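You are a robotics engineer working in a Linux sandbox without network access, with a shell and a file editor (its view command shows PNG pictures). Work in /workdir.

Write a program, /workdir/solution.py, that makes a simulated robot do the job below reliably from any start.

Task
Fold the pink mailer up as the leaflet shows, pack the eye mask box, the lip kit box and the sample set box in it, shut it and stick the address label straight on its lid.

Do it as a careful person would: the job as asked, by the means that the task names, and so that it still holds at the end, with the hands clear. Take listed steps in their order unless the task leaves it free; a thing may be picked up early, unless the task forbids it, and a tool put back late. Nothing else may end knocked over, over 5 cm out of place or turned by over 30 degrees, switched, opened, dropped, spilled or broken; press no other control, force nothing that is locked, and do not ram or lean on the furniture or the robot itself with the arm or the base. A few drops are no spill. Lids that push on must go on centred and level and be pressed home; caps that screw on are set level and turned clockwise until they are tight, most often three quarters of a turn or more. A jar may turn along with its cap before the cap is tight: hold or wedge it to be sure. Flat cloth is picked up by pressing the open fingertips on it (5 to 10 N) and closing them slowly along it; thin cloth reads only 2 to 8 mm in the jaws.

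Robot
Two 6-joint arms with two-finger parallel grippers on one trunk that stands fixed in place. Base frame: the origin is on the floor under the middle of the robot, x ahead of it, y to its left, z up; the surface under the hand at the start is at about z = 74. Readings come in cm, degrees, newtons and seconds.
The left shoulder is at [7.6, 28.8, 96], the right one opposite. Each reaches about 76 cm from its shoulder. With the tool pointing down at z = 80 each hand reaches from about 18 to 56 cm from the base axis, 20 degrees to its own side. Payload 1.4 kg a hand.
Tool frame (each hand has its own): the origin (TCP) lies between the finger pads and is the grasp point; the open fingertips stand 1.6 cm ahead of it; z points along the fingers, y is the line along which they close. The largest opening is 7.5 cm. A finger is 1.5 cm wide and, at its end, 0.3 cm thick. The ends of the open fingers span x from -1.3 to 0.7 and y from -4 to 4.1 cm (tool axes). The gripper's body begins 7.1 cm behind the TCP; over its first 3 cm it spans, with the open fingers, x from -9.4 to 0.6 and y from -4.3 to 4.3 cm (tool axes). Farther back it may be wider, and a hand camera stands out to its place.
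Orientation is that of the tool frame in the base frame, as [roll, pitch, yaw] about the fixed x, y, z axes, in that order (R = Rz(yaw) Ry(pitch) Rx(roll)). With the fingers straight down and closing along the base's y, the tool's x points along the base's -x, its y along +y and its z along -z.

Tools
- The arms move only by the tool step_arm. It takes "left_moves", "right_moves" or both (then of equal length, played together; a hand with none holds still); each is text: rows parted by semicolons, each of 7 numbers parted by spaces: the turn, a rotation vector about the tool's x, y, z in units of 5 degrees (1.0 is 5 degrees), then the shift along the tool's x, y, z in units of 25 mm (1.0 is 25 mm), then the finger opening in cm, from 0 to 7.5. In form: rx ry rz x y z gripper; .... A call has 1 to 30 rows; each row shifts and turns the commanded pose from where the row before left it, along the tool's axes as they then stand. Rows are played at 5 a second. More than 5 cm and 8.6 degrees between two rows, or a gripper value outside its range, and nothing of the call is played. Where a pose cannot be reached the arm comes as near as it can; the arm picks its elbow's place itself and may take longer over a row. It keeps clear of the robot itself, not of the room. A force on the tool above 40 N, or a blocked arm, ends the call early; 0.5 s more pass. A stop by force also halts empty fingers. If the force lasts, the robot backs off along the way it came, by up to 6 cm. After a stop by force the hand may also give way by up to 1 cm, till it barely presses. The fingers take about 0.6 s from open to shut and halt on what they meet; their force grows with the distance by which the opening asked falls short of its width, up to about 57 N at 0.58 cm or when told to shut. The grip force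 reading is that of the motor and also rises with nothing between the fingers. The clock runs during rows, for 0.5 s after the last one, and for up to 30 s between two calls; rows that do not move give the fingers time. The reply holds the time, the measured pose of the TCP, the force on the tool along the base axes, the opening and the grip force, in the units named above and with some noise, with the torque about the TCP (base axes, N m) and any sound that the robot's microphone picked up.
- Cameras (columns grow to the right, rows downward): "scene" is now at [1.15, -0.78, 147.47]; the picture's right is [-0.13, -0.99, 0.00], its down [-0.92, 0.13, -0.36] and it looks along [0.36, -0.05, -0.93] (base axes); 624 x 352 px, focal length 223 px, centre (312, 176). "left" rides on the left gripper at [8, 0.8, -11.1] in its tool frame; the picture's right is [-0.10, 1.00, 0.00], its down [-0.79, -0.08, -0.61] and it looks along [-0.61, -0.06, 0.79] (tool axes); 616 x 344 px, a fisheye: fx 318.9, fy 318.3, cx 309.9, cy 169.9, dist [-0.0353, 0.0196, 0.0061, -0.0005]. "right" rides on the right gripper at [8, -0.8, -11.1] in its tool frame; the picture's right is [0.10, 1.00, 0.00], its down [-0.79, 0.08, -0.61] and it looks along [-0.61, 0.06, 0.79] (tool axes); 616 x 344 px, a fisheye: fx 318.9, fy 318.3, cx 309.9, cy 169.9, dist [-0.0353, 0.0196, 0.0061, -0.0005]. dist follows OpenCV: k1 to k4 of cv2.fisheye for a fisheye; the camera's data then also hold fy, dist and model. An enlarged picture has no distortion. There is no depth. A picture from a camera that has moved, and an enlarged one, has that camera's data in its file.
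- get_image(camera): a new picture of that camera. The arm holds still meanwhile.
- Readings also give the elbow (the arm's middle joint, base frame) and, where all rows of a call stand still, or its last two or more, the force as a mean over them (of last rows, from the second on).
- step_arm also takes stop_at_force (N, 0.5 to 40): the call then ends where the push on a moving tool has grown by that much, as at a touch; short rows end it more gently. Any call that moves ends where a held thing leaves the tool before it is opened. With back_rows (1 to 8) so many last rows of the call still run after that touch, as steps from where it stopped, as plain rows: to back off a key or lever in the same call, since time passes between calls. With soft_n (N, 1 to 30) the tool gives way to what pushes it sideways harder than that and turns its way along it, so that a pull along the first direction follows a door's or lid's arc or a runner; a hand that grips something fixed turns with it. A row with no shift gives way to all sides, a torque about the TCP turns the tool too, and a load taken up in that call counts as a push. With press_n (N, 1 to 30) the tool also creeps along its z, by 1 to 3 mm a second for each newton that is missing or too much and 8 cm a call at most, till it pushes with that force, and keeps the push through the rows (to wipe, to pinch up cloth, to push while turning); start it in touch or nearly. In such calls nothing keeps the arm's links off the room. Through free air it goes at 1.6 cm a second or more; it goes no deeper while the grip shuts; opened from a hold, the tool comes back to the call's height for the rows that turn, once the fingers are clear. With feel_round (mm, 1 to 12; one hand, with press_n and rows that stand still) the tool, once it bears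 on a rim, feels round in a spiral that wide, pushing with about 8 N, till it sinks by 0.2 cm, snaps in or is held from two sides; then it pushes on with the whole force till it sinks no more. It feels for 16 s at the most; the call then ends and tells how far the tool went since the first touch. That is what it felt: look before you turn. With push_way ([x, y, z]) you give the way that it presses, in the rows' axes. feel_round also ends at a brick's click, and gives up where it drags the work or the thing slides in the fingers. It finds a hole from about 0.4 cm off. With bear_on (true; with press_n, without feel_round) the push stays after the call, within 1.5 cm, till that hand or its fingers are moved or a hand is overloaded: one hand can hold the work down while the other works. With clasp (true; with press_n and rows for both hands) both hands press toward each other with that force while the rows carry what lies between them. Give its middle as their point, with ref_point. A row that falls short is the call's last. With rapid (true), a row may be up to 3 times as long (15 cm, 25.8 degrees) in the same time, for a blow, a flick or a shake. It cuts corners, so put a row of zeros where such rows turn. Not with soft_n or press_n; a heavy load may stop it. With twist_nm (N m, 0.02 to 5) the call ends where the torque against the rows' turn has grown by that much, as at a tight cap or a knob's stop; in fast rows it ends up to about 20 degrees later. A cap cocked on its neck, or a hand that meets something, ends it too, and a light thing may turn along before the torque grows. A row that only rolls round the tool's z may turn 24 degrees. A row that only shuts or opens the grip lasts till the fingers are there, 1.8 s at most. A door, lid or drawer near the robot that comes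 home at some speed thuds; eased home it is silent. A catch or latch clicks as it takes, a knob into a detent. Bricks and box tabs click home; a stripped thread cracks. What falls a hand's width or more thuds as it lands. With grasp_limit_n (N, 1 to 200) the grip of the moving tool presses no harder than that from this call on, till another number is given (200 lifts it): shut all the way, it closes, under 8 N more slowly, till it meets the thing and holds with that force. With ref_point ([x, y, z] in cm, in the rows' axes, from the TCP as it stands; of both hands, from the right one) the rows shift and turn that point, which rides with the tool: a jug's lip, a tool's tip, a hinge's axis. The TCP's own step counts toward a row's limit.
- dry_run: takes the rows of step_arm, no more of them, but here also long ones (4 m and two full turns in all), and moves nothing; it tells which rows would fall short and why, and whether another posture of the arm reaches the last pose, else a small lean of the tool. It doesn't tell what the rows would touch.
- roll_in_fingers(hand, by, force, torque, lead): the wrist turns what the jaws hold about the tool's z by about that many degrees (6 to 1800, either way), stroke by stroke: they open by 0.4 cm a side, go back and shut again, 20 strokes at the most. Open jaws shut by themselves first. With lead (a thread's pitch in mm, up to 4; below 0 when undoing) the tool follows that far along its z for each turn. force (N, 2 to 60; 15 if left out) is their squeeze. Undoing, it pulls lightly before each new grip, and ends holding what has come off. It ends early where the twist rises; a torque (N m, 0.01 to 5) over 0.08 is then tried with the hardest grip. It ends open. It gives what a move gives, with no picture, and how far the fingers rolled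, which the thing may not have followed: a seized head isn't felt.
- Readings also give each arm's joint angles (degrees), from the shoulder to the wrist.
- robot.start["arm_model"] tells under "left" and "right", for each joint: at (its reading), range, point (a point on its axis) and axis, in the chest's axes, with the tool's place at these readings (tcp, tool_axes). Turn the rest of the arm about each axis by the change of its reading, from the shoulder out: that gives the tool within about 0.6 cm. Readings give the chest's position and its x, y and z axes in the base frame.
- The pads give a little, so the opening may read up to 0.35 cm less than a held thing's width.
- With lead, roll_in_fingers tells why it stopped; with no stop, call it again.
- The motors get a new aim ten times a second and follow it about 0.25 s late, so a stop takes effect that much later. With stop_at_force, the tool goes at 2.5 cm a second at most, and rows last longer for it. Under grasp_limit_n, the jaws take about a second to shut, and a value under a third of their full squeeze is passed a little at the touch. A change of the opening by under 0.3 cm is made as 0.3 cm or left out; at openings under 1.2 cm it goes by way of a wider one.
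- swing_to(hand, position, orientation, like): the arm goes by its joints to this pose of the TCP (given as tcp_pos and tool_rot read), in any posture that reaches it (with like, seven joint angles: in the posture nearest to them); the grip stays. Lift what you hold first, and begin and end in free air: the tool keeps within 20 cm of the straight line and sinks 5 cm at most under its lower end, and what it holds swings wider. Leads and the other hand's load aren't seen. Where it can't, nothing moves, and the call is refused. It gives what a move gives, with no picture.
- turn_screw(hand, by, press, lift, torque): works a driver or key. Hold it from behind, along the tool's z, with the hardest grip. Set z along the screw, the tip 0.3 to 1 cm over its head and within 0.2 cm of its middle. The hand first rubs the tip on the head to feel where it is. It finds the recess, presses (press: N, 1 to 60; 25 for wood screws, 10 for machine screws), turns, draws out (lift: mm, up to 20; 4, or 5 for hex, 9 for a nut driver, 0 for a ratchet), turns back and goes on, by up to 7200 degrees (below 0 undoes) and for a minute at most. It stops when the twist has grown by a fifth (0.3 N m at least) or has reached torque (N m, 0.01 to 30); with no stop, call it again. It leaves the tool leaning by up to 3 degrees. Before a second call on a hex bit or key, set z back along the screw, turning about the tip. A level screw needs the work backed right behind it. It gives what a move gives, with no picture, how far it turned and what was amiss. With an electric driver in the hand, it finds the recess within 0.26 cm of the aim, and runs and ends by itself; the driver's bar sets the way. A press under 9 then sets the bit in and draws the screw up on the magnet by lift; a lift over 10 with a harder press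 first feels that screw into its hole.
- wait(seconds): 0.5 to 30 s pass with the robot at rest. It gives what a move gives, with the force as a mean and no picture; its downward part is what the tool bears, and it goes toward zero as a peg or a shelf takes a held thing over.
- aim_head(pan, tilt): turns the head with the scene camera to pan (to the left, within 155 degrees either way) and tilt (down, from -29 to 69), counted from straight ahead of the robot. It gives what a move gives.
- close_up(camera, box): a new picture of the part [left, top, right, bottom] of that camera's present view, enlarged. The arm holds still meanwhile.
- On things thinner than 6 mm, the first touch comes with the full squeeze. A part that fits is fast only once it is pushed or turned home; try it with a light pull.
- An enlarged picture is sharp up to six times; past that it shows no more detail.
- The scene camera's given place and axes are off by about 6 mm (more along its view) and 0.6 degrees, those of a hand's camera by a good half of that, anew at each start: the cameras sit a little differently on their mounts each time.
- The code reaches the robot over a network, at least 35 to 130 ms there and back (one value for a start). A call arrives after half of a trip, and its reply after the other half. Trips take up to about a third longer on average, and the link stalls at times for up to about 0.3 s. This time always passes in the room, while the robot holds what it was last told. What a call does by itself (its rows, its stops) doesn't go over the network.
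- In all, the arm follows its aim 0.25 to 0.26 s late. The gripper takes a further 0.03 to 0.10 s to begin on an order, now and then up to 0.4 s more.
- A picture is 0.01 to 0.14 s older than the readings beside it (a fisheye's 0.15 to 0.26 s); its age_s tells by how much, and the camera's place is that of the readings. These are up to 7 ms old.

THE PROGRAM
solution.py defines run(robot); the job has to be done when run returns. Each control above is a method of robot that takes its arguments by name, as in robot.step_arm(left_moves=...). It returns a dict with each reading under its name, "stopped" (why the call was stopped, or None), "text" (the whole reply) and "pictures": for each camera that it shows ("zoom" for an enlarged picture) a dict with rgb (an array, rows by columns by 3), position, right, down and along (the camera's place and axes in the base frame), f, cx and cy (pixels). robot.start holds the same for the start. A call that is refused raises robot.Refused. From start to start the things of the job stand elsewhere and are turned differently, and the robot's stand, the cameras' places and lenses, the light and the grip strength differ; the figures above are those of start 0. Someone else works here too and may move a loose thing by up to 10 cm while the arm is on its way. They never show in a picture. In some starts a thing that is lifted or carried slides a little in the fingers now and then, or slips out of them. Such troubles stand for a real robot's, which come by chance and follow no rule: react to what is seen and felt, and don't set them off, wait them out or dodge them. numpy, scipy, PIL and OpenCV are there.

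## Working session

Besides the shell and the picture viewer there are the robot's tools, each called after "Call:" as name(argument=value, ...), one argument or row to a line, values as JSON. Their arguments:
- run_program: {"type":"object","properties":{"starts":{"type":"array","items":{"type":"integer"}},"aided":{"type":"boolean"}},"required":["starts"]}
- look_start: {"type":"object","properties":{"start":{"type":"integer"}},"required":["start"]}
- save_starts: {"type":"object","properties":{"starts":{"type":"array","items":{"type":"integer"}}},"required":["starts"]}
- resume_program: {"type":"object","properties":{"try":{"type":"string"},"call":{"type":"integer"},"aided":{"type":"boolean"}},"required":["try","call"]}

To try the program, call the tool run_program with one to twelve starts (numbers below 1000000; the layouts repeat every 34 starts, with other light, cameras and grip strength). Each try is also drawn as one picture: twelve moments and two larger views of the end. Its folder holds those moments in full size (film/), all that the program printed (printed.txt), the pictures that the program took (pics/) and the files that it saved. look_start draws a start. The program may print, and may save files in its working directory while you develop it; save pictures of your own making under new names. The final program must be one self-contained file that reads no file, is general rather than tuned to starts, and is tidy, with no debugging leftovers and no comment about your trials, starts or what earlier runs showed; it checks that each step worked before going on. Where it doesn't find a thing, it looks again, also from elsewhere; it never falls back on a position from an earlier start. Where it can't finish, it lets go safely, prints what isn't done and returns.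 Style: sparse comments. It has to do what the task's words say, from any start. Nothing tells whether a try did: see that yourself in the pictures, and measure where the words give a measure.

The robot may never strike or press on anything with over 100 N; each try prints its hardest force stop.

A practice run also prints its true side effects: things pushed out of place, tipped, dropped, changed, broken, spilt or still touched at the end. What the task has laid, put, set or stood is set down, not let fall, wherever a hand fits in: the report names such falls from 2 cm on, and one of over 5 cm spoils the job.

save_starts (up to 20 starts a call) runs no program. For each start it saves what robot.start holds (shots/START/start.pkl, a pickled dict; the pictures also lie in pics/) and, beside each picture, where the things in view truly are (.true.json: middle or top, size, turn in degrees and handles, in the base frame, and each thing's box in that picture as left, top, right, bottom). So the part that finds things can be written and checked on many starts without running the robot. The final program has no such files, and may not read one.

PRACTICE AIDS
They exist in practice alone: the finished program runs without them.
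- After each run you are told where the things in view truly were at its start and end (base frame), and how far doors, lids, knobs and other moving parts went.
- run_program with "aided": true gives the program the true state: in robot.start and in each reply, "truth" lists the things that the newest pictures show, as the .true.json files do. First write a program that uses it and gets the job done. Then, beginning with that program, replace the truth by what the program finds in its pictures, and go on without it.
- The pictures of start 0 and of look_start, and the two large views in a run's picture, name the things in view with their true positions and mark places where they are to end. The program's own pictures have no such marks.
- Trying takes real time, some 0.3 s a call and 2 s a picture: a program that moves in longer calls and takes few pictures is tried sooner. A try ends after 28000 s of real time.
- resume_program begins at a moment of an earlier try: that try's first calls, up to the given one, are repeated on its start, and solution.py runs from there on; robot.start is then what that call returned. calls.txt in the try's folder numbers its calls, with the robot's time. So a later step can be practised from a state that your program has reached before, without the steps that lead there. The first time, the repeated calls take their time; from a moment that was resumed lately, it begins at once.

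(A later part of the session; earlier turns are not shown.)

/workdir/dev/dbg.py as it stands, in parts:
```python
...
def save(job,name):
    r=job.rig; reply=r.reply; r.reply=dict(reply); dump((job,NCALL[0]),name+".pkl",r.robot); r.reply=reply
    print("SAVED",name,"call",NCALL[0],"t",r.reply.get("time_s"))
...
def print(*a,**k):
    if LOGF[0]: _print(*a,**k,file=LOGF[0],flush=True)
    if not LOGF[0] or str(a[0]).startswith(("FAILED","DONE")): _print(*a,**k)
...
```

View /workdir/m147.png

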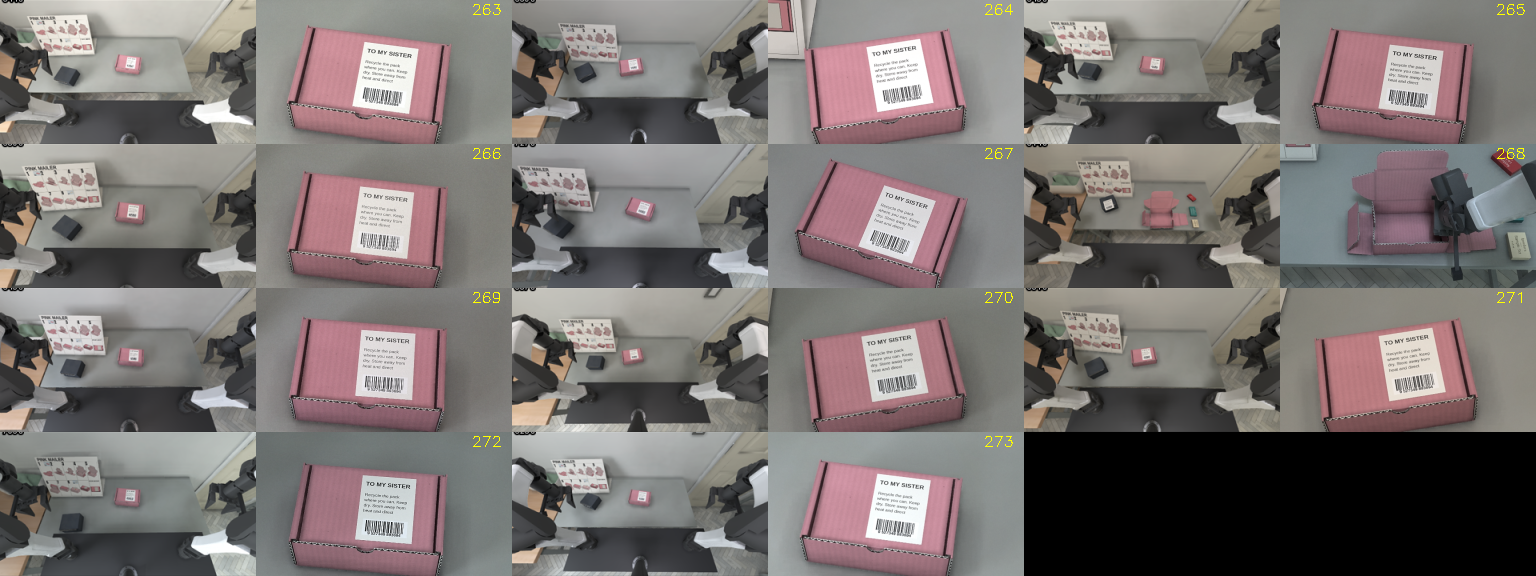

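View /workdir/runs/147_start268/film.png

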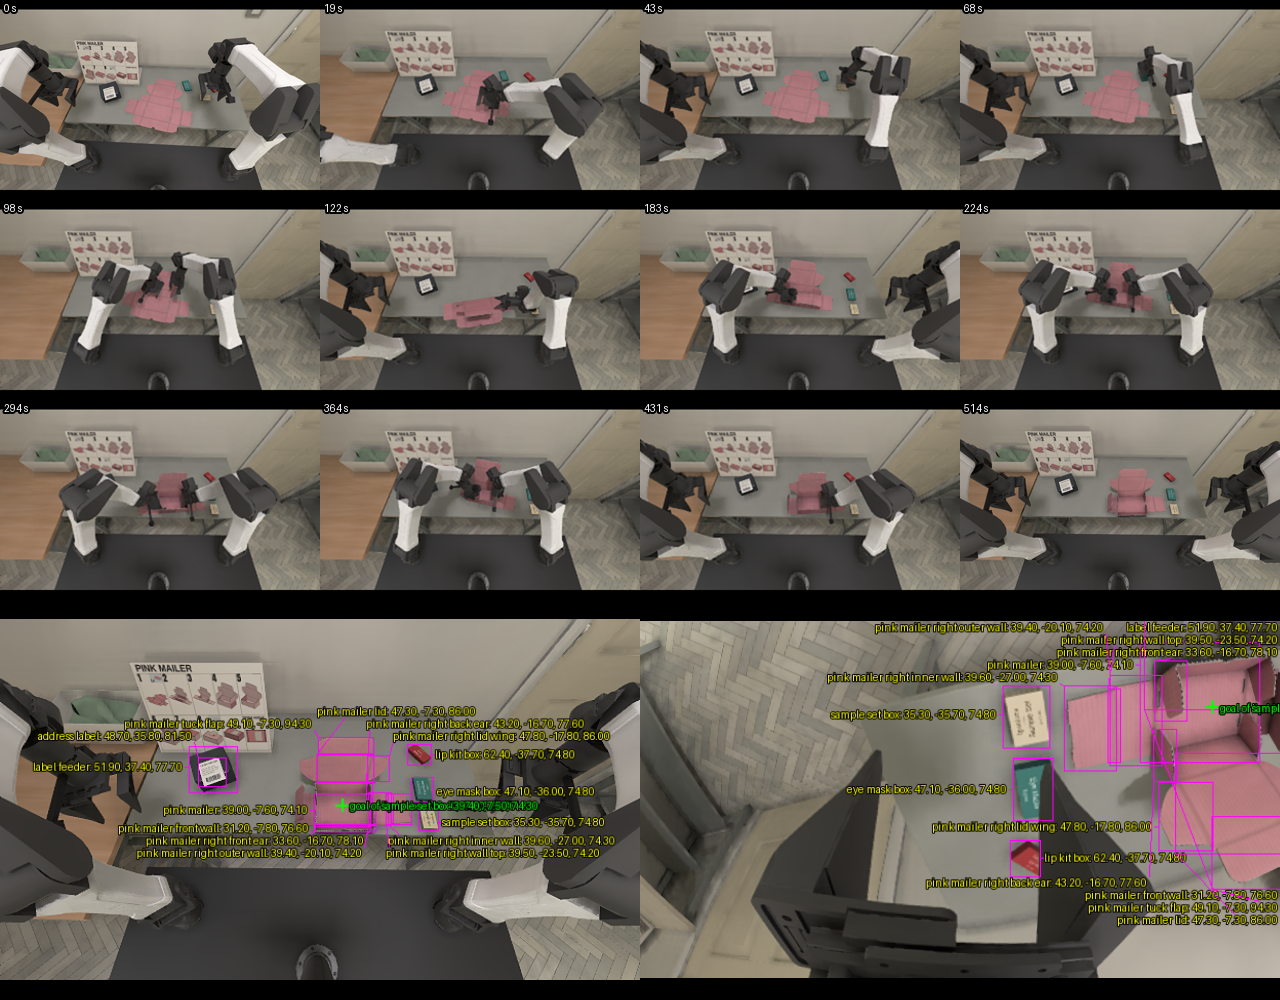

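```bash
cd /workdir && cat src/i_sides.py && sed -n 1,400p src/h_walls.py
```

```text
def carry_box(job, arm, goal, free, press=5):
    """Carry the mailer by the pinch that the arm has on it and press it on the table; False if it has strayed."""
    m, pose = job.m, arm.pose.opened(0)
    there = pose.carried(m, goal)
    job.rig.go(arm, pose.moved(1.5 * Z), there.moved(1.5 * Z), there.pushing(-press * Z), speed=1.5)
    job.m = goal.bent(**m.angles)
    return job.look(free) < 2.8


def carry_by_ears(job, goal):
    """Short legs with a look after each, since a single ear drags the mailer round; False once a wall is lost."""
    first = job.m
    for share in np.linspace(0, 1, 2 + int(apart(first, goal) / 6))[1:]:
        arrived = carry_box(job, job.right, first.towards(goal, share), dict(front=13, back=4, lid=1))
        if not arrived or min(job.m["front"], job.m["back"]) <= 81:
            return False
    return True


def flap_pose(m, side, u, z, grip, tilt, lean):
    """The inner fingertip at that place in the middle of a side flap."""
    return at(m(side * u, -0.3, z), side_tool(m, side, tilt, lean), grip, side)


def flap_approach(m, side):
    under = flap_pose(m, side, 20, 1.8, 0, 52, 10)
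    return [under.moved(4.0 * side * m.R[:, 0] + height * Z) for height in (8, 1.5)] + [under]


def side_pose(m, side, grip, tilt=0, height=1.5):
    """A pinch of the folded side wall from above."""
    return at(m(side * 8.95, -0.3, height), side_tool(m, side, tilt, 25), grip)


def roll_side(job, side):
    """Roll a side flap over the ears and squeeze it till its tabs click into the floor; False if they do not."""
    rig, m, arm, end = job.rig, job.m, job.arm(side), "LR"[side > 0]
    holder, hold = arm.other, arm.other.goal
    aside = at(hold.p + hold.R @ TIP, turn(-5 * side * m.R[:, 1]) @ hold.R, 0, push=hold.push)
    above, *under = flap_approach(m, side)

    def poses(*places):
        return [flap_pose(m, side, *place) for place in places]

    rig.move({holder: [aside.moved(4 * Z)], arm: [above.freely()]}, speed=1.5)
    rig.go(arm, *under)
    see(job, "lifted")  #D
    rig.move({holder: [hold], arm: poses((19.2, 4.2, 0, 52, 12))}, speed=1.0, together=True)
    see(job, "under")  #D
    over = poses((17.1, 7.7, 0, 52, 14), (13.7, 10.2, 1, 52, 16), (10.2, 11, 4, 52, 18), (7.8, 10.4, 6.5, 54, 20),
                 (6.5, 8.8, 7, 56, 20), (6.5, 7.2, 6.6, 58, 20), (6.9, 6, 6, 60, 20))
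    rig.go(arm, *over[:-1], over[-1].pushing(-5 * Z), speed=1.5)
    peek(job, arm, "pressed")  #D
    clicks = rig.clicks
    for pose in poses((5.6, 5.2, 6, 40, 22), (5, 3.8, 5.6, 20, 24), (5.6, 2.4, 4.4, 5, 25),
                      (6.6, 1.7, 3.2, 0, 25), (7.9, 1.6, 1.6, 0, 25)):
        rig.go(arm, pose, speed=1.0, spin=5)
    peek(job, arm, "low")  #D
    for _ in range(4):
        rig.go(arm, *[side_pose(m, side, 0)] * 3, grasp_limit_n=200)
        print("   squeezed", arm.opening)  #D
        if not DOUBLE < arm.opening < 2.5:
            break
        rig.move({arm: [side_pose(m, side, 0, -11).pushing(-9 * Z)], holder: [aside]}, spin=3, together=True)
        rig.go(arm, side_pose(m, side, 1.5, -11), side_pose(m, side, 2.2, -11))
        rig.move({arm: [side_pose(m, side, 2.2)], holder: [hold]}, together=True)
        peek(job, arm, "open")  #D
        if rig.clicks > clicks:
            job.m = m.bent(**{"outer" + end: 90, "top" + end: 85, "inner" + end: 95})
            return True
    release(job, arm, opening=5, back=10)
    job.m = m.bent(**{"outer" + end: 45, "top" + end: 45, "inner" + end: 20})
    job.park(arm)
    job.look({"outer" + end: 13, "top" + end: 13, "inner" + end: 8, "earB" + end: 24, "earF" + end: 24})
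    return False


def left_side(job):
    for _ in range(6):
        if carry_by_ears(job, Mailer.lying(39, job.left_y, -88)):
            fold_ears(job, -1, 85, (6, 20))
            if walls_upright(job) and roll_side(job, -1):
                return
        if not walls_upright(job):
            regain_walls(job)
            clamp_walls(job)
    raise Failed("the left wall did not click home")


def hold_left_wall(job):
    for _ in range(3):
        pinch = side_pose(job.m, -1, 0, height=2.5)
        if job.left.opening > 2.5:
            job.rig.go(job.left, pinch.opened(3).back(8).freely())
        job.rig.go(job.left, pinch.opened(3), *[pinch] * 3, speed=2)
        print("   left wall", job.left.opening)  #D
        if DOUBLE < job.left.opening < 1.4:
            return
        release(job, job.left, opening=4, back=9)
        job.park(job.left)
        job.look(dict(front=2, back=4, lid=1), shift=2, spin=6)
    raise Failed("the left wall was missed")


def right_side(job):
    hold_left_wall(job)
    release(job, job.right, back=9)
    job.park(job.right)
    job.look(dict(front=2, back=4, lid=1))
    for _ in range(4):
        if job.left.opening < DOUBLE:
            release(job, job.left, opening=4, back=9)
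            job.look(dict(front=2, back=4, lid=1), shift=2, spin=6)
            hold_left_wall(job)
        carry_box(job, job.left, Mailer.lying(39, 3, -92), dict(front=2, back=4, lid=1, earBR=8, earFR=8))
        fold_ears(job, 1, 80)
        if job.left.opening > DOUBLE and roll_side(job, 1):
            release(job, job.left, job.right, back=9)
            job.park(job.left, job.right)
            job.look(dict(front=1, back=4, lid=2, wingL=4, wingR=6, tuck=2))
            return
    raise Failed("the right wall did not click home")


def ear_pose(m, angle, lean, grip=0, radius=2.4, height=2.9, slope=None, finger=0):
    """Fingers pointing at the back right ear's crease along the slope, their tips where it would be at that angle."""
    R, (c, s) = m.bent(earBR=angle if slope is None else slope).frame("earBR"), cs(lean)
    point = m.bent(earBR=angle).on("earBR", 8.98 + radius, 5.9 + height)
    return at(point, tool(R @ V(-c, -s, 0), R[:, 2]), grip, finger)


def scoop_pose(m, lean, angle, radius, slope=82):
    return ear_pose(m, angle, lean, 4, radius, slope=slope, finger=-1)


def handle_pose(m, angle, wall, grip=0):
    return ear_pose(m.bent(back=wall), angle, 34, grip, height=3.6)


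def side_tool(m, side, tilt, lean):
    """Fingers closing across a side wall, pointing inward by the tilt and towards the lid by the lean."""
    (c, s), (cl, sl) = cs(tilt), cs(lean)
    return tool(m.R @ V(-side * s * cl, sl, -c * cl), m.R @ V(-c, 0, side * s))


def front_pose(m, angle, grip, off=0.0):
    """The left hand's pinch of the front wall from above."""
    m = m.bent(front=angle)
    R, (c, s) = m.frame("front"), cs(32)
    return at(m.on("front", -4.5, -9.7, CARD / 2 + off), tool(R @ V(s, c, 0), R[:, 2]), grip)


def choose_places(job):
    """Shift the working places so that the blank and the left hand stay clear of the feeder, leaflet and wall."""
    blocks, blank = job.fixtures(), job.m

    def blank_room(shift):
        job.shift = shift
        rims = np.vstack([job.place(36, 1, -113).rim(), job.place(39, 1, -96).bent(back=60).rim()])
        return min(distance(blocks, rims).min(), 2.5) + shift @ (0.5, 0.15)

    def hand_room(y):
        m = Mailer.lying(39, y, -88, blank.angles).bent(back=88)
        return 0.1 * y + sum(min(*[job.left.clearance(job.left.joints_for(pose)[0], blocks, 0) for pose in way], 2.0)
                             for way in (flap_approach(m, -1), back_ear_way(m, -1)[:6]))

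    job.shift = max((V(x, y) for x in (0, -1, -2) for y in range(0, -9, -1)), key=blank_room)
    job.left_y = max(range(-4, -17, -2), key=hand_room)
    print("   places", job.shift, job.left_y)  #D


def drag_places(m, goal):
    return [m.towards(goal, share) for share in np.linspace(0, 1, 2 + int(apart(m, goal) / 3))]


def plan_scoop(job, goal):
    """The right hand's lean and the left hand's hold for taking the blank to the goal by its ear, or None."""
    m, things, arm = job.m, job.things(), job.right
    places = drag_places(m, goal)
    room = [distance(things, place.rim()).min() for place in places]
    if min(room) < min(1.0, room[0], room[-1]) - 0.3 or not on_table(job, m(16, 8.8), 1):
        return None
    for lean in (0, -8, 8, -15):
        poses = [scoop_pose(m, lean, *p) for p in ((0, 7), (56, 5.4), (3, 7, 48), (42, 2.4, 45))]
        way = [poses[0].moved(6 * Z), *poses, *[ear_pose(place, 45, lean) for place in places]]
        if arm.rate(way, things, floor=1.0) < 1.0:
            continue
        joints = [arm.joints_for(pose)[0] for pose in poses]
        if max(q[2] for q in joints[:2]) > STIFF_ELBOW:
            continue
        for point in (m(u, v, CARD) for u, v in ((-4, 5), (-7, 5), (-4, 8.8), (-11, 3))):
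            for tilt, swing in ((12, 8), (12, -30), (20, 0), (3, 0)):
                hold = at(point, ori(bearing(point - job.left.points[0]) + swing, tilt), 7)
                if all(job.left.rate([hold, hold.moved(8 * Z)], things, q, 1.5) > 1.5 for q in joints):
                    return lean, hold
    return None


def scoop(job, lean, hold):
    """Lift the back right ear off the table and pinch it, while the left hand holds the blank; False if that missed."""
    rig, arm, left, planned = job.rig, job.right, job.left, job.m
    over = scoop_pose(planned, lean, 0, 7)
    rig.go(left, hold.moved(8 * Z).freely(), hold.moved(3 * Z))
    rig.go(arm, over.moved(6 * Z).freely(), over.moved(3 * Z), over.moved(3 * Z))
    if job.look(dict(earBR=2 + planned["earBR"] / 2), arm) > 2.5:
        return False
    m, hold = job.m, hold.carried(planned, job.m)
    inward = -m.R[:, 0]

    def tip(*place):
        return scoop_pose(m, lean, *place)

    rig.move({left: [hold.moved(Z), hold, hold.pushing(-16 * Z)], arm: [tip(0, 7).moved(1.3 * Z)]}, speed=0.7)
    if m["earBR"] < 18:
        down, edge = tip(-0.5, 6.44), tip(-0.5, 5.44)
        rig.go(arm, down, down.pushing(-4 * Z), edge.pushing(-3 * Z), edge.pushing(6 * inward - 4 * Z), speed=0.7)
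        # Easing off lets the fingertip sink to the table again, so that it bears on the whole edge of the card.
        rig.go(arm, *[edge.pushing(a * inward - b * Z) for a, b in ((2.5, 7), (2.5, 7), (6, 7), (6, 3.5))])
        rig.go(arm, *[tip(a, 5.44).pushing(6 * (cs(a / 2)[0] * inward - cs(a / 2)[1] * Z)) for a in range(4, 57, 4)])
        peek(job, arm, "lifted")  #D
        rig.go(arm, tip(45, 6.2), tip(25, 8, 65), speed=2)
    rig.go(arm, tip(6, 7, 48), speed=2)
    rig.go(arm, tip(9, 5, 48), tip(20, 3.6, 48), tip(42, 2.4, 45), speed=1)
    rig.go(arm, *[ear_pose(m, 45, lean, grip, finger=-1) for grip in (3, 2, 1)], *[ear_pose(m, 45, lean)] * 3)
    rig.go(left, hold.moved(Z), hold.moved(8 * Z), left.rest)
    job.m = m.bent(earBR=42)
    print("   scooped", lean, arm.opening)  #D
    return PINCHED < arm.opening < 1


def release(job, *arms, opening=3.0, back=8.0):
    """Open the fingers of the hands that are down where they are, and draw them back."""
    poses = {arm: arm.pose.opened(max(opening, arm.opening)) for arm in arms if arm.tip()[2] < TABLE + 18}
    if poses:
        job.rig.move({arm: [pose] * 3 + [pose.back(back)] for arm, pose in poses.items()}, grasp_limit_n=200)


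def fetch_blank(job):
    """Bring the flat blank to the working place; ends with its back right ear in the right hand."""
    rig, arm, goal = job.rig, job.right, job.place(36, 1, -113).bent(earBR=42)
    job.park(job.left, arm)
    job.look(half=42)
    for _ in range(8):
        for _ in range(12):
            plan = plan_scoop(job, goal)
            if plan:
                break
            shove(job, job.place(36, -2, -100))
        if plan and scoop(job, *plan):
            lean = plan[0]
            drag = [ear_pose(m.bent(back=6), 45, lean) for m in drag_places(job.m, goal)]
            rig.go(arm, *drag, ear_pose(goal, 42, lean), speed=2)
            job.m = goal
            if arm.opening > PINCHED and job.look() < 3:
                m = job.m
                rig.go(arm, *[ear_pose(m, 42, lean, 1.5)] * 2, handle_pose(m, 42, 0, 1.5), *[handle_pose(m, 42, 0)] * 4)
                if arm.opening > PINCHED:
                    return
        release(job, arm, back=4)
        job.park(job.left, arm)
        job.m = job.m.bent(earBR=min(job.m["earBR"], 12))
        job.look(dict(earBR=8), half=42)
    raise Failed("the blank could not be picked up")


def take_stock(job):
    """Let go of the mailer and see how its walls and ears have sprung back."""
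    release(job, job.left, job.right, opening=4)
    job.park(job.left, job.right)
    job.m = Mailer.lying(*job.m.t[:2], job.m.yaw, job.m.angles).bent(front=42, back=42)
    job.look(dict(front=12, back=12), shift=2, spin=8, half=42)
    job.look(dict(front=3, back=4, lid=2, earBR=16, earFR=16, earBL=8, earFL=8), half=42)


def regain_ear(job):
    """Take the back right ear again where it stands."""
    def grasp(m, grip=5.5):
        return handle_pose(m, max(m["earBR"], 42 - m["back"] / 3), m["back"], grip)

    if job.m["back"] < 16:
        return fetch_blank(job)
    reach_for(job, job.right, grasp)
    job.rig.go(job.right, grasp(job.m, 2), *[grasp(job.m, 0)] * 4)
    print("   ear again", job.right.opening)  #D


def crease_back_wall(job):
    """Fold the back wall well over by its ear and keep it there, so that it will stand by itself."""
    rig, arm = job.rig, job.right

    def sweep(wall):
        m = first.towards(last, np.clip((wall - 20) / 70, 0, 1))
        return handle_pose(m, np.interp(wall, (0, 60, 90, 115), (42, 22, 10, 0)), wall)

    for _ in range(4):
        first, last = job.m, job.place(38, 0, -80)
        if arm.opening > PINCHED:
            rig.go(arm, *[sweep(wall) for wall in (*range(10, 141, 10), 145) if wall > first["back"]])
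            see(job, "over")  #D
            rig.call("wait", seconds=25)
            rig.go(arm, *map(sweep, range(140, 79, -10)))
            job.m = last.bent(back=80, earBR=14)
        print("   creased", arm.opening)  #D
        if arm.opening > PINCHED:
            return
        take_stock(job)
        regain_ear(job)
    raise Failed("the back wall could not be creased")


def catch_front_wall(job):
    """Lean the back wall back till the floor tips up, take the front wall and set the floor down again."""
    rig, left, right = job.rig, job.left, job.right
    first, last = job.m, job.place(39, 1, -102)
    leaning = [handle_pose(first.towards(last, t), 14 + 10 * t, 80 - 40 * t) for t in np.linspace(0, 1, 6)]
    rig.go(right, *leaning, speed=2, spin=4)
    if right.opening < PINCHED:
        return False
    job.m = last.placed(last.centre, turn(-26 * last.R[:, 0]) @ last.R).bent(back=66, earBR=24)
    job.look(dict(back=6, lid=3, front=2 + last["front"] / 4, wingR=8), lift=1.2)
    tipped = job.m
    wide = front_pose(tipped, 30, 7, -1.5)
    rig.go(left, wide.back(6).moved(6 * Z).freely(), wide.back(6), wide, speed=2)
    rig.go(left, *[front_pose(tipped, 30, *p) for p in ((5, -1), (3, -0.5), (1, 0), (0, 0), (0, 0), (0, 0))])
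    print("   front", left.opening)  #D
    if left.opening < PINCHED:
        release(job, left, opening=7)
        job.park(left)
        rig.go(right, *leaning[::-1], speed=2, spin=4)
        job.m = first
        return False
    flat, shares = job.place(39, 1, -96), np.linspace(0, 1, 8)
    rig.move({left: [front_pose(tipped.towards(flat, t), 30 + 62 * t, 0) for t in shares],
              right: [handle_pose(last.towards(flat, t), 24, 40 + 50 * t, 1.5) for t in shares]}, together=True)
    job.m = flat.bent(back=75, earBR=15)
    release(job, right, back=6)
    job.park(right)
    see(job, "lowered")  #D
    return left.opening > PINCHED


def regain_front_wall(job):
    """Pinch a front wall that has sprung back half way, and bring it upright to the working place."""
    rig, left, angle = job.rig, job.left, job.m["front"] + 14
    reach_for(job, left, lambda m: front_pose(m, angle, 5.5, -1.2))
    m = job.m
    rig.go(left, *[front_pose(m, angle, *p) for p in ((3, -1), (1.5, -0.6), (0, -0.3), (0, 0), (0, 0), (0, 0))])
    print("   front regained", left.opening)  #D
    if left.opening < PINCHED:
        return False
    job.m = job.place(42, 0, -99)
    way = [front_pose(m.towards(job.m, t), angle + (92 - angle) * t, 0) for t in np.linspace(0, 1, 8)]
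    rig.go(left, *way, speed=1.5)
    return left.opening > PINCHED


def raise_front_wall(job):
    """Ends with the left hand holding the front wall upright and the floor down on the table."""
    rig, left = job.rig, job.left
    for _ in range(5):
        if regain_front_wall(job) if job.m["front"] > 32 else catch_front_wall(job):
            rig.go(left, left.goal.pushing(-6 * Z), speed=1)
            rig.go(left, left.pose.opened(0), *[left.pose.opened(1.5)] * 3)
            job.m = job.m.bent(front=68)
            job.look(dict(front=8, back=8, lid=1, earBR=10, wingR=8))
            m = job.m = job.m.bent(front=90)
            rig.go(left, front_pose(m, 85, 1.5), *[front_pose(m, 91, 0)] * 4, front_pose(m, 91, 0).pushing(-3 * Z))
            print("   front again", left.opening)  #D
            if left.opening > PINCHED:
                return
        take_stock(job)
        if job.m["front"] <= 32:
            regain_ear(job)
            crease_back_wall(job)
    raise Failed("the front wall could not be raised")


def back_ear_way(m, side):
    """Poses in which a fingertip pushes a back ear right round; low down where the wall is loose, or it would open."""
    name, loose, outward = "earB" + "LR"[side > 0], m["back"] < 82, side * m.R[:, 0]
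    m = m.bent(back=63) if loose else m
    way = [at(m.bent(**{name: a}).on(name, side * 12.4, 7.5 if loose else 8.3, -0.35),
              side_tool(m, side, 45, np.interp(a, (0, 130), (18 * (side < 0), 42))), 0)
           for a in (-20, *range(0, 166 if loose else 196, 15))]
    return [way[0].moved(5 * outward + 5 * Z).freely(), way[0].moved(3 * outward), *way]


def front_ear_way(m, side):
    """Poses in which a fingertip pushes a front ear right round; the leaning left one swings wide of the corner."""
    def tip(angle):
        (c, s), wide = cs(angle), np.interp(angle, (15, 75, 135, 180), (0, 0.9, 0.9, 0)) * (side < 0)
        height, tilt, lean = (3.8, 20, np.interp(angle, (0, 120), (10, 0))) if side > 0 else (4.6, 35, 16)
        point = m(side * (9 + 3.6 * c + 0.4 * s), -5.9 + 3.6 * s - 0.6 * c + wide, height)
        return at(point, side_tool(m, side, tilt, lean), 0)

    return [tip(-30).moved(8 * Z).freely(), tip(-30).moved(3 * Z), *map(tip, range(-30, 181, 15))]


def push_ear(job, side, way, seconds):
    rig, arm = job.rig, job.arm(side)
    rig.go(arm, *way[:3])
    rig.go(arm, *way[3:], speed=2)
    see(job, "ear", (4 * side, 0, 3), 20)  #D
    rig.call("wait", seconds=float(seconds))
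    rig.go(arm, *way[:6:-1], way[7].moved(5 * side * job.m.R[:, 0] + 7 * Z))


def fold_ears(job, side, enough, holds=(1, 1)):
    """Push the back and the front ear of a side round; the longer (s) they are held, the less they spring back."""
    back, front = "earB" + "LR"[side > 0], "earF" + "LR"[side > 0]
    for seconds in (holds, np.maximum(holds, 12), (20, 20)):
        if min(job.m[back], job.m[front]) >= enough:
            return
        if job.m[back] < enough:
            loose = job.m["back"] < 82
            push_ear(job, side, back_ear_way(job.m, side), seconds[0] + 9 * loose)
            job.m = job.m.bent(back=61 if loose else job.m["back"], **{back: 82})
        if job.m[front] < enough:
            push_ear(job, side, front_ear_way(job.m, side), seconds[1])
            job.m = job.m.bent(**{front: 88})
        job.park(job.arm(side))
        job.look({"front": 2, "back": 5, "lid": 1, "wingR": 5, back: 24, front: 24}, half=28)
    if min(job.m[back], job.m[front]) < enough - 10:
        raise Failed("an ear does not stay folded")


def pull_back_wall(job):
    """Pinch the back right ear from above and pull its wall upright; it falls back less far than before."""
    rig, arm, m = job.rig, job.right, job.m

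    def ear(wall, grip, angle=90):
        point = m.bent(back=wall, earBR=angle).on("earBR", 12.18, 9.1)
        return at(point, side_tool(m, 1, 0, 35 + 0.4 * (wall - 90)), grip)

    wide = ear(m["back"], 5, m["earBR"])
    rig.go(arm, wide.back(8).freely(), wide)
    rig.go(arm, ear(m["back"], 2), *[ear(m["back"], 0)] * 4, grasp_limit_n=200)
    print("   back ear", arm.opening)  #D
    if arm.opening > PINCHED:
        rig.go(arm, *[ear(wall, 0) for wall in (*np.linspace(m["back"], 94, 5), 94)])
        see(job, "pulled", (4, 0, 3), 20)  #D
        rig.go(arm, *[ear(84, 0)] * 2)
        job.m = m.bent(back=76)
    release(job, arm, back=7)
    job.look(dict(front=2, back=5, earBR=8, earFR=6))


def clamp_ears(job):
    """Pinch both right ears lightly, drag the back one down till its wall is upright and grip; False if it is not."""
    rig, arm, m = job.rig, job.right, job.m

    def both(wall, grip):
        """Only the last centimetre of the fingers grips, so their tips have to be in the gap between the ears."""
        point = m.bent(back=wall, earBR=90).on("earBR", 14.42 + job.overlap, 7.2)
        return at(point, side_tool(m, 1, 0, 22 + 0.4 * (wall - 77)), grip)

    wall = m["back"]
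    wide = both(wall, 6).moved(2.5 * max(cs(m["earBR"])[0], 0) * m.R[:, 0])
    rig.go(arm, wide.back(9).freely(), wide)
    rig.settle(arm, both(wall, 1.5))
    start = arm.goal
    # The first touch on thin card is often harder than asked for.
    for opening in (1.5, 1.9, 1.3, 1.7, 2.1, 1.4, 1.8, 2.2, 1.6, 2.0):
        rig.go(arm, *[start.opened(opening)] * 3, grasp_limit_n=4)
        rig.go(arm, *[start.opened(0)] * 7, grasp_limit_n=1)
        print("   both ears", arm.opening, arm.squeeze)  #D
        if arm.squeeze < 9:
            break
    for _ in range(9):
        short = 87 - job.m["back"]
        if abs(short) < 2.5 or wall > 106 or not PINCHED < arm.opening < DOUBLE:
            break
        wall += np.sign(short) * np.clip(0.7 * abs(short) + 4 * (wall == m["back"]), 3, 10)
        rig.go(arm, *[both(wall, 0).moved(start.p - both(m["back"], 0).p)] * 2, speed=0.5)
        job.look(dict(back=5, lid=0.5), shift=0.3, spin=1)
    print("   dragged", arm.opening, arm.squeeze, wall)  #D
    rig.go(arm, *[arm.goal] * 5, grasp_limit_n=200)
    print("   clamped", arm.opening, m.local(arm.tip()))  #D
    return PINCHED < arm.opening < DOUBLE and 83 < job.m["back"] < 91


def clamp_walls(job):
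    """With the left hand on the front wall, get both walls upright in one pinch of the right hand."""
    for _ in range(10):
        fold_ears(job, 1, 66)
        if job.m["back"] < 76.5:
            pull_back_wall(job)
        if job.m["back"] < 69:
            continue
        if clamp_ears(job):
            release(job, job.left, opening=2)
            job.park(job.left)
            job.m = job.m.bent(earBR=88, earFR=88)
            if walls_upright(job):
                return
            regain_walls(job)
        else:
            release(job, job.right, back=9)
            job.overlap += -0.25 if job.overlap > 0.1 else 0.7
            job.m = job.m.bent(back=min(job.m["back"], 75))
            job.look(dict(front=2, back=6, earBR=8, earFR=6))
    raise Failed("the back wall could not be set upright")


def walls_upright(job):
    """Whether the right hand still has both ears; a wall that it has lost springs far back."""
    job.m = job.m.bent(front=89)
    job.look(dict(front=13, back=4, lid=1), spin=5)
    return job.right.opening > PINCHED and job.m["front"] > 80 and job.m["back"] > 81


def regain_walls(job):
    """Begin again at the front wall; the next pinch of the ears goes farther onto the one that was lost."""
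    job.overlap = np.clip(job.overlap + 0.2 * (job.m["front"] <= 80) - 0.25 * (job.m["back"] <= 81), -0.05, 0.9)
    take_stock(job)
    raise_front_wall(job)
```

```bash
cd /workdir && python - <<'E'
from PIL import Image, ImageDraw
import glob
fs=[f'runs/147_start268/pics/{n}_zoom.png' for n in '196 198 200 202 206 208 210 211 226 227 229 230 244 245 262 297'.split()]
W,H=480,360
M=Image.new('RGB',(W*4,H*4))
for i,f in enumerate(fs):
    im=Image.open(f).convert('RGB'); print(f,im.size); im.thumbnail((W,H)); 
    ImageDraw.Draw(im).text((4,4),f[-12:],fill=(255,255,0))
    M.paste(im,((i%4)*W,(i//4)*H))
M.save('m2.png')
E
sed -n 170,215p runs/147_start268/calls.txt | cut -c1-220
```

```text
runs/147_start268/pics/196_zoom.png (624, 352)
runs/147_start268/pics/198_zoom.png (624, 352)
runs/147_start268/pics/200_zoom.png (624, 352)
runs/147_start268/pics/202_zoom.png (624, 352)
runs/147_start268/pics/206_zoom.png (624, 352)
runs/147_start268/pics/208_zoom.png (624, 352)
runs/147_start268/pics/210_zoom.png (624, 352)
runs/147_start268/pics/211_zoom.png (624, 352)
runs/147_start268/pics/226_zoom.png (624, 352)
runs/147_start268/pics/227_zoom.png (624, 352)
runs/147_start268/pics/229_zoom.png (624, 352)
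runs/147_start268/pics/230_zoom.png (624, 352)
runs/147_start268/pics/244_zoom.png (624, 352)
runs/147_start268/pics/245_zoom.png (624, 352)
runs/147_start268/pics/262_zoom.png (624, 352)
runs/147_start268/pics/297_zoom.png (624, 352)
170 370.4 s step_arm
171 370.4 s close_up
172 372.1 s step_arm
173 373.8 s step_arm
174 379.0 s step_arm
175 379.0 s close_up
176 381.1 s step_arm
177 381.1 s close_up
178 383.2 s step_arm
179 383.2 s close_up
180 383.4 s close_up
181 386.5 s step_arm
182 388.0 s step_arm
183 389.4 s step_arm
184 393.1 s step_arm
185 394.5 s step_arm
186 395.9 s step_arm
187 397.0 s step_arm
188 397.8 s step_arm
189 399.1 s step_arm
190 400.2 s step_arm
191 402.2 s step_arm
192 406.7 s step_arm
193 406.7 s close_up
194 406.9 s close_up
195 408.6 s step_arm
196 408.7 s close_up
197 408.8 s close_up
198 411.9 s step_arm
199 413.5 s step_arm
200 414.8 s step_arm
201 418.6 s step_arm
202 419.9 s step_arm
203 421.4 s step_arm
204 422.5 s step_arm
205 423.3 s step_arm
206 424.1 s step_arm
207 425.3 s step_arm
208 427.2 s step_arm
209 431.2 s step_arm
210 431.3 s close_up
211 431.5 s close_up
212 433.2 s step_arm
213 433.2 s close_up
214 433.4 s close_up
215 436.4 s step_arm
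```

View /workdir/m2.png

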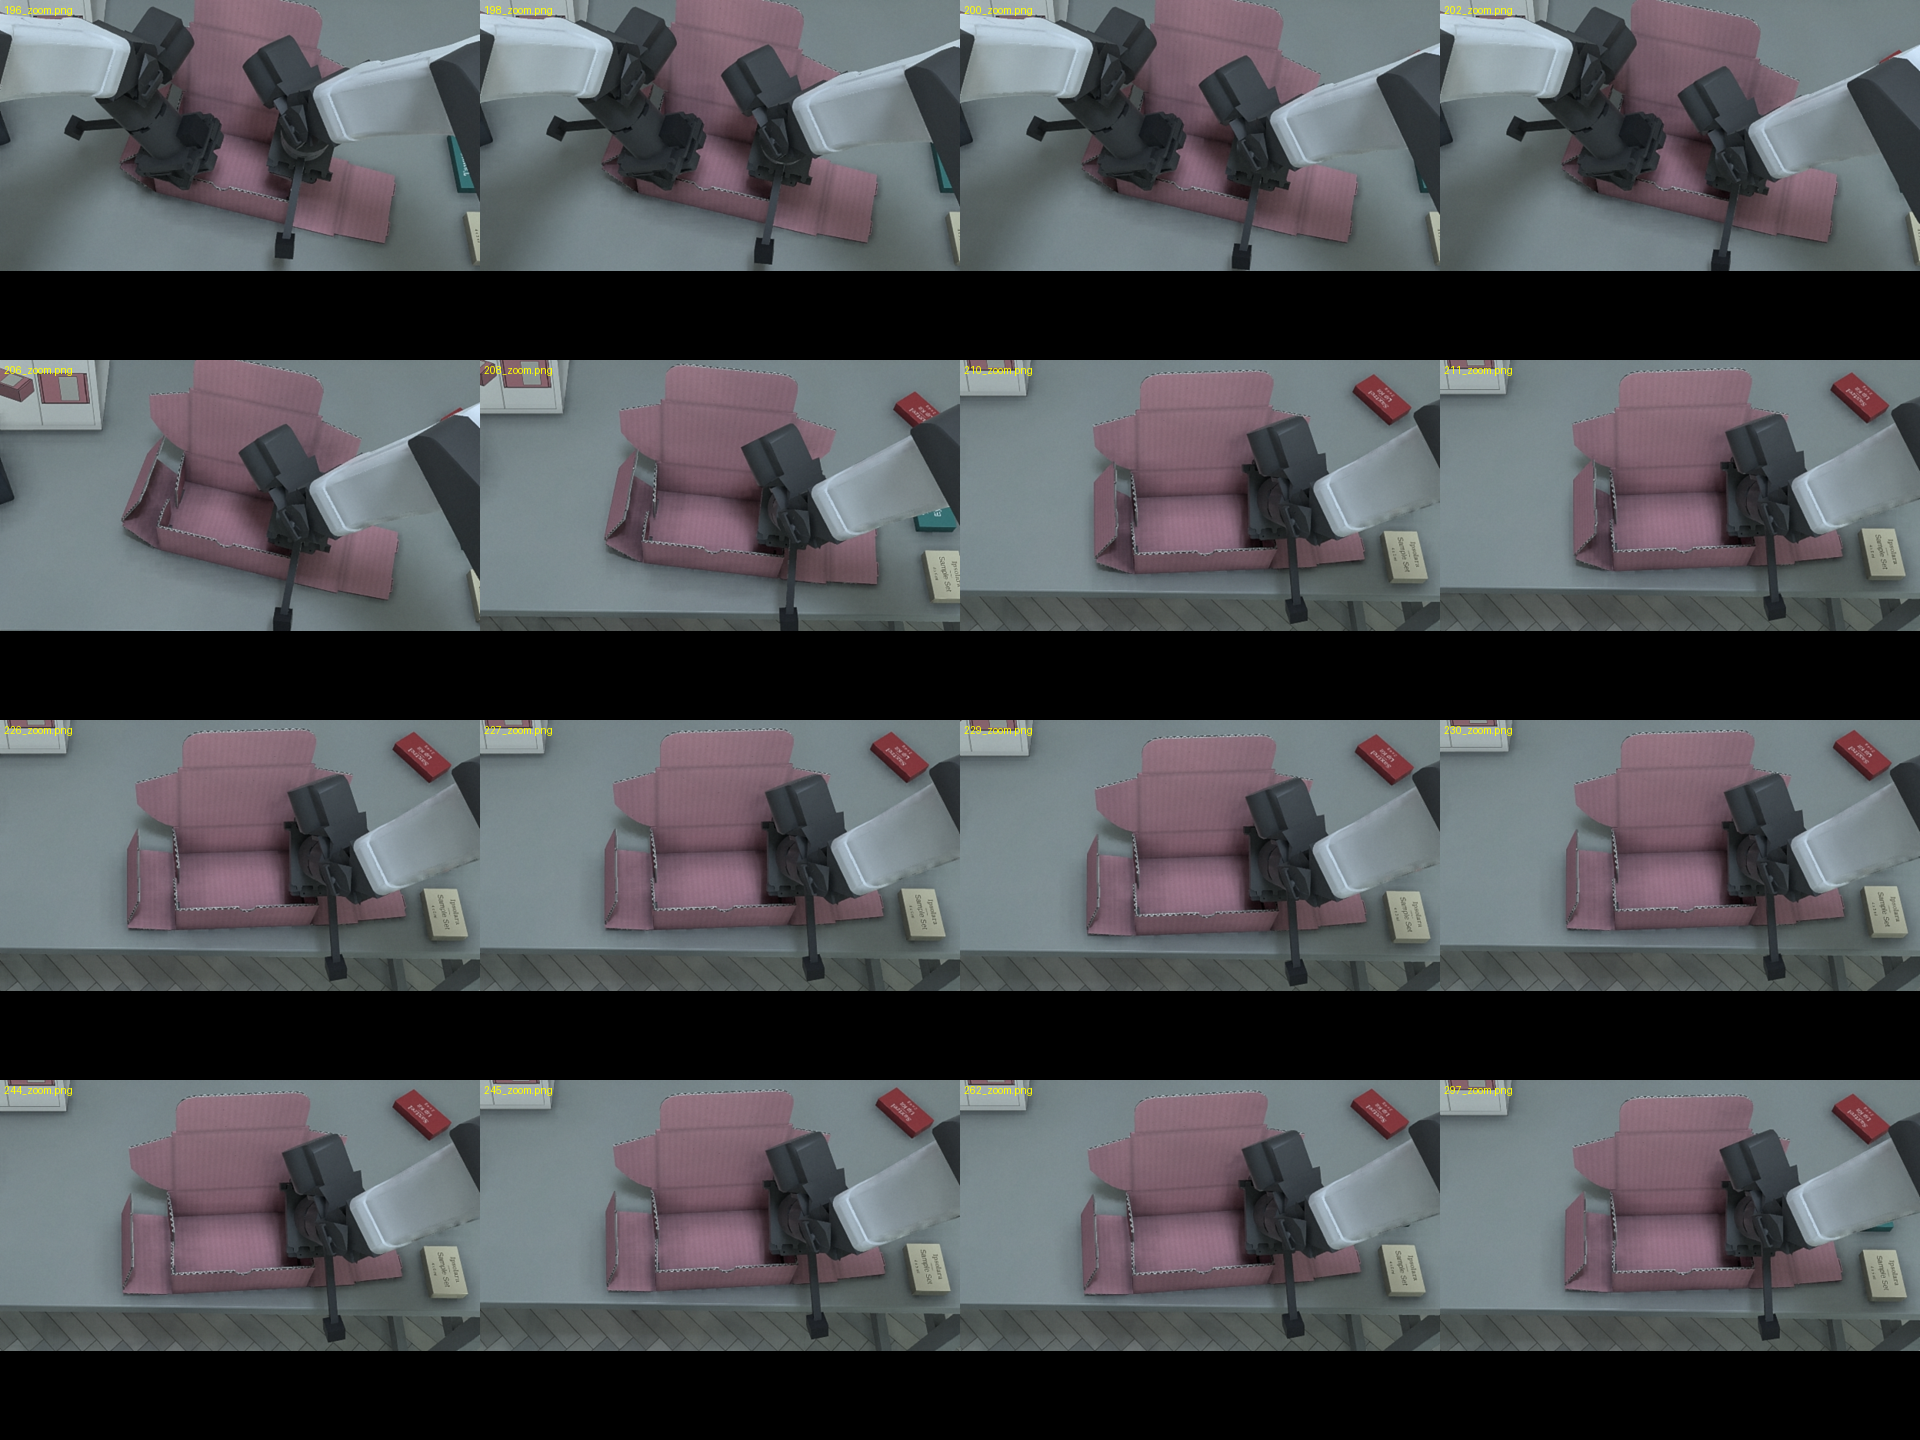

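```bash
cd /workdir && python - <<'E'
from PIL import Image, ImageDraw
import glob
fs=[f'runs/147_start268/pics/{n}_zoom.png' for n in '126 129 131 135 137 140 152 153 167 168 169 173'.split()]
W,H=624,352
M=Image.new('RGB',(W*3,H*4))
for i,f in enumerate(fs):
    im=Image.open(f).convert('RGB')
    ImageDraw.Draw(im).text((4,4),f[-12:],fill=(255,255,0))
    M.paste(im,((i%3)*W,(i//3)*H))
M.save('m2.png')
E
sed -n 100,170p runs/147_start268/calls.txt | tr '\n' ';'; ls runs/147_start268/film; cat dev/mk.sh dev/ex.sh; cat dev/e.py; cat src/f_job.py
```

```text
100 231.5 s step_arm;101 234.1 s step_arm;102 235.4 s step_arm;103 235.4 s close_up;104 237.2 s step_arm;105 237.2 s close_up;106 238.8 s step_arm;107 238.8 s close_up;108 240.5 s step_arm;109 242.3 s step_arm;110 246.7 s step_arm;111 246.7 s close_up;112 248.8 s step_arm;113 248.8 s close_up;114 250.9 s step_arm;115 250.9 s close_up;116 255.2 s step_arm;117 258.6 s step_arm;118 265.1 s wait;119 268.3 s step_arm;120 270.3 s step_arm;121 273.6 s step_arm;122 294.2 s wait;123 297.3 s step_arm;124 300.3 s step_arm;125 300.4 s close_up;126 300.6 s close_up;127 303.9 s step_arm;128 305.4 s step_arm;129 306.8 s step_arm;130 311.1 s step_arm;131 312.4 s step_arm;132 313.9 s step_arm;133 315.6 s step_arm;134 316.3 s step_arm;135 317.1 s step_arm;136 318.2 s step_arm;137 320.4 s step_arm;138 324.9 s step_arm;139 324.9 s close_up;140 325.2 s close_up;141 325.5 s close_up;142 327.5 s step_arm;143 331.1 s step_arm;144 331.2 s close_up;145 331.4 s close_up;146 337.2 s step_arm;147 339.0 s step_arm;148 342.6 s step_arm;149 343.5 s step_arm;150 345.3 s step_arm;151 345.3 s close_up;152 345.5 s close_up;153 347.5 s step_arm;154 351.5 s step_arm;155 353.2 s step_arm;156 355.0 s step_arm;157 356.1 s step_arm;158 357.8 s step_arm;159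 357.9 s close_up;160 359.6 s step_arm;161 360.4 s step_arm;162 361.6 s step_arm;163 364.1 s step_arm;164 365.5 s step_arm;165 365.5 s close_up;166 367.3 s step_arm;167 367.3 s close_up;168 368.6 s step_arm;169 368.6 s close_up;170 370.4 s step_arm;00_0s.png
01_19s.png
02_43s.png
03_68s.png
04_98s.png
05_122s.png
06_183s.png
07_224s.png
08_294s.png
09_364s.png
10_431s.png
11_514s.png
#!/bin/bash
# usage: mk.sh [last step]            whole run up to that step
#        mk.sh last first RUNDIR      resume: starts at step 'first' from the checkpoint before it
cd /workdir; cat src/[a-y]_*.py dev/dbg.py > solution.py
python - "$@" <<'P'
import sys,re
a=sys.argv[1:]; src=open('solution.py').read(); exec(src)
names=[s.__name__ for s in STEPS]; last=a[0] if a and a[0]!='-' else None
if len(a)>1:
    path=f"/workdir/runs/{a[2]}/{names[names.index(a[1])-1]}.pkl"; n=load(path,None)[1]; print("resume",a[2],"call",n)
    body=f"drive(robot,{a[1]!r},{last!r},{path!r})"
else: body=f"drive(robot,None,{last!r})"
open('solution.py','a').write(f"def run(robot):\n    {body}\n")
P
#!/bin/bash
# usage: ex.sh RUNDIR checkpoint  (body of experiment in dev/e.py: def exp(job))
cd /workdir; cat src/[a-y]_*.py dev/dbg.py dev/e.py > solution.py
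cat >> solution.py <<P

def run(robot):
    LOGF[0]=open("log.txt","w"); job=restore(robot,"/workdir/runs/$1/$2.pkl")
    try: exp(job)
    except Exception: print("FAILED",traceback.format_exc()[-600:])
    save(job,"end")
P
python -c "
exec(open('dev/env.py').read()); print('resume $1 call',load('runs/$1/$2.pkl',None)[1])"
def exp(job):
    rig = job.rig
    rig.call("wait", seconds=0.5)
    for arm in (job.left, job.right):
        rig.resync(arm)
    rig.scene_view()
    angles = dict(job.m.angles)
    for name in angles:
        angles[name] = 0 if name.startswith(("lid", "wing", "tuck")) else 90
    job.m = Mailer.lying(38.6, 4.0, -92, angles)
    job.cartons["sample set box"] = Carton("sample set box", V(41.9, -38.3, 74.85))
    pack(job)
class Job:
    """The robot and what it knows of the things on the table."""

    def __init__(self, robot):
        self.rig = Rig(robot)
        self.rig.obstacles = self.obstacles
        self.left, self.right = self.rig.left, self.rig.right
        self.m = self.table = self.label = None
        self.wall, self.leaflet, self.cartons = [], [], {}
        self.shift, self.left_y, self.overlap = np.zeros(2), 0.0, 0.45

    def fixtures(self):
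        return self.wall + self.leaflet + (self.label.blocks if self.label else [])

    def things(self):
        return self.fixtures() + [carton.block for carton in self.cartons.values()]

    def obstacles(self):
        return self.things() + (self.m.blocks() if self.m else [])

    def arm(self, side):
        """The arm on that side of the mailer; +1 is its right."""
        return self.right if side > 0 else self.left

    def place(self, x, y, yaw):
        """The mailer at a working place, shifted clear of the things around."""
        return Mailer.lying(*(self.shift + (x, y)), yaw, self.m.angles)

    def park(self, *arms):
        self.rig.move({arm: [arm.rest] for arm in arms})

    def spread_arms(self):
        self.rig.move({arm: [at(V(4, 58 * arm.side, 98), ori(95 * arm.side)).freely()]
                       for arm in (self.left, self.right)})

    def views(self, centre, half):
        """Ever new views of a place: enlarged, past the spread arms, with the head turned, and from the hands."""
        rig = self.rig
        yield rig.scene_view(centre, half)
        self.spread_arms()
        yield rig.scene_view(centre, half)
        for pan in (25, -25, 0):
            rig.call("aim_head", pan=pan, tilt=62)
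            yield rig.scene_view()
        arm = self.left if centre[1] > 0 else self.right
        for offset in ((0, 0), (-8, 12), (-8, -12)):
            spot = V(min(centre[0], 42), centre[1], TABLE + 26) + (*offset, 0)
            pose = at(spot, ori(bearing(spot - arm.points[0]), 20))
            if arm.rate([pose], self.obstacles()) > 2:
                rig.go(arm, pose.freely(), pose)
                yield rig.hand_view(arm)

    def find(self, name, finder, centre, half, enough=0.6):
        for view in self.views(centre, half):
            thing, score = finder(view)
            print("   find", name, round(score, 2))  #D
            if score > enough:
                return thing
        raise Failed(f"the {name} was not found")

    def look(self, free=None, arm=None, shift=1.0, spin=3.0, lift=0.0, half=32):
        """Fit the mailer and its free creases {name: spread} to new pictures; returns how far it has strayed."""
        known, middle = self.m, self.m.rim().mean(0)
        views = [self.rig.scene_view(middle, half)] + ([self.rig.hand_view(arm)] if arm else [])
        fit = fit_creases(views, known, shift, spin, free or {}, lift)
        if fit.share < 0.45:
            views[0] = self.rig.scene_view(middle, 45)
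            other = fit_creases(views, Silhouette(views[0], known).best_place(known), 1.5, 4.0, free or {}, lift)
            fit = other if other.count > 1.25 * fit.count else fit
        self.m = fit.mailer
        seen(self, views, fit, known, free)  #D
        return np.linalg.norm(self.m.centre - known.centre) + abs(wrap(self.m.yaw - known.yaw)) / 6


def map_room(job, view):
    job.table = table = find_table(view)
    job.wall = [Block(table.centre + V(table.half[0] + 5, 0, 30), np.eye(3), V(5, 100, 40))]
    leaflet, share = find_leaflet(view, table)
    if share > 0.5:
        foot = leaflet.centre - 13.3 * Z + 2 * unit(leaflet.R[:, 1] * (1, 1, 0))
        job.leaflet = [leaflet, Block(foot, rz(bearing(leaflet.R[:, 0])), V(21, 9.7, 0.5))]


def calibration_views(job, arm):
    """Pictures of the flat blank from several postures of the arm."""
    m, views = job.m, []
    spots = sorted((m(u, v) for u, v in ((0, 0), (0, 6), (0, 12), (0, 18), (10, 0), (-10, 0))),
                   key=lambda p: np.linalg.norm(p[:2] - (45, 0)))
    for heading, tilt, roll, height in ((15, 10, 0, 15), (75, 12, 0, 10), (45, 30, 55, 9)):
        R = ori(-arm.side * heading, tilt, -arm.side * roll)
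        sight = R @ unit(V(-7.4, 0, 12.7))
        poses = (at(p + sight * height / sight[2], R, 7.5) for p in spots)
        pose = next((pose for pose in poses if arm.rate([pose], job.things(), arm.other.aim) > 0.5), None)
        if pose:
            job.rig.go(arm, pose.freely(), pose)
            views.append(job.rig.hand_view(arm))
    job.park(arm)
    return views


def recast(job, view):
    """Correct the places that were found before the scene camera was calibrated."""
    things = [job.label, *job.cartons.values()]
    pixels = [view.px(thing.centre) for thing in things]
    view.place()
    job.label, *cartons = (thing._replace(centre=view.on_level(px, thing.centre[2]))
                           for thing, px in zip(things, pixels))
    job.cartons = {carton.name: carton for carton in cartons}
    map_room(job, view)


def survey(job):
    """Find everything on the table and calibrate the arms and the cameras against the flat blank."""
    rig = job.rig
    job.spread_arms()
    rig.call("aim_head", pan=0, tilt=62)
    whole = rig.scene_view()
    map_room(job, whole)
    job.label = job.find("address label", find_label, V(34, 42, TABLE + Label.HEIGHT), 42)
    for name in Carton.KINDS:
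        locate_carton(job, name)
    job.m = job.find("mailer", find_blank, V(40, 5, TABLE), 60)
    for _ in range(3):
        job.look(shift=1.5, spin=4.0, half=42)
        views = [rig.scene_view(), rig.scene_view(job.m(0, 7), 42)]
        priors = {None: (np.zeros(6), np.diag(rig.HEAD_SPREAD ** -2.0))}
        for arm in (job.right, job.left):
            own = calibration_views(job, arm)
            priors[arm] = calibrate_camera(arm, own)
            views += own
        # All pictures must show the blank at one place.
        if job.look(half=42) < 0.6:
            fit = fit_mailer(views, job.m, priors=priors)
            print("   calibrated", round(fit.share, 2), len(views), job.left.error[:6], job.right.error[:6])  #D
            if fit.share > 0.4:
                job.m = fit.mailer
                recast(job, whole)
                return
        rig.head_error, job.left.error, job.right.error = np.zeros(6), *np.zeros((2, len(Arm.SPREAD)))
        job.spread_arms()
    raise Failed("the cameras do not agree on the mailer's place")
```

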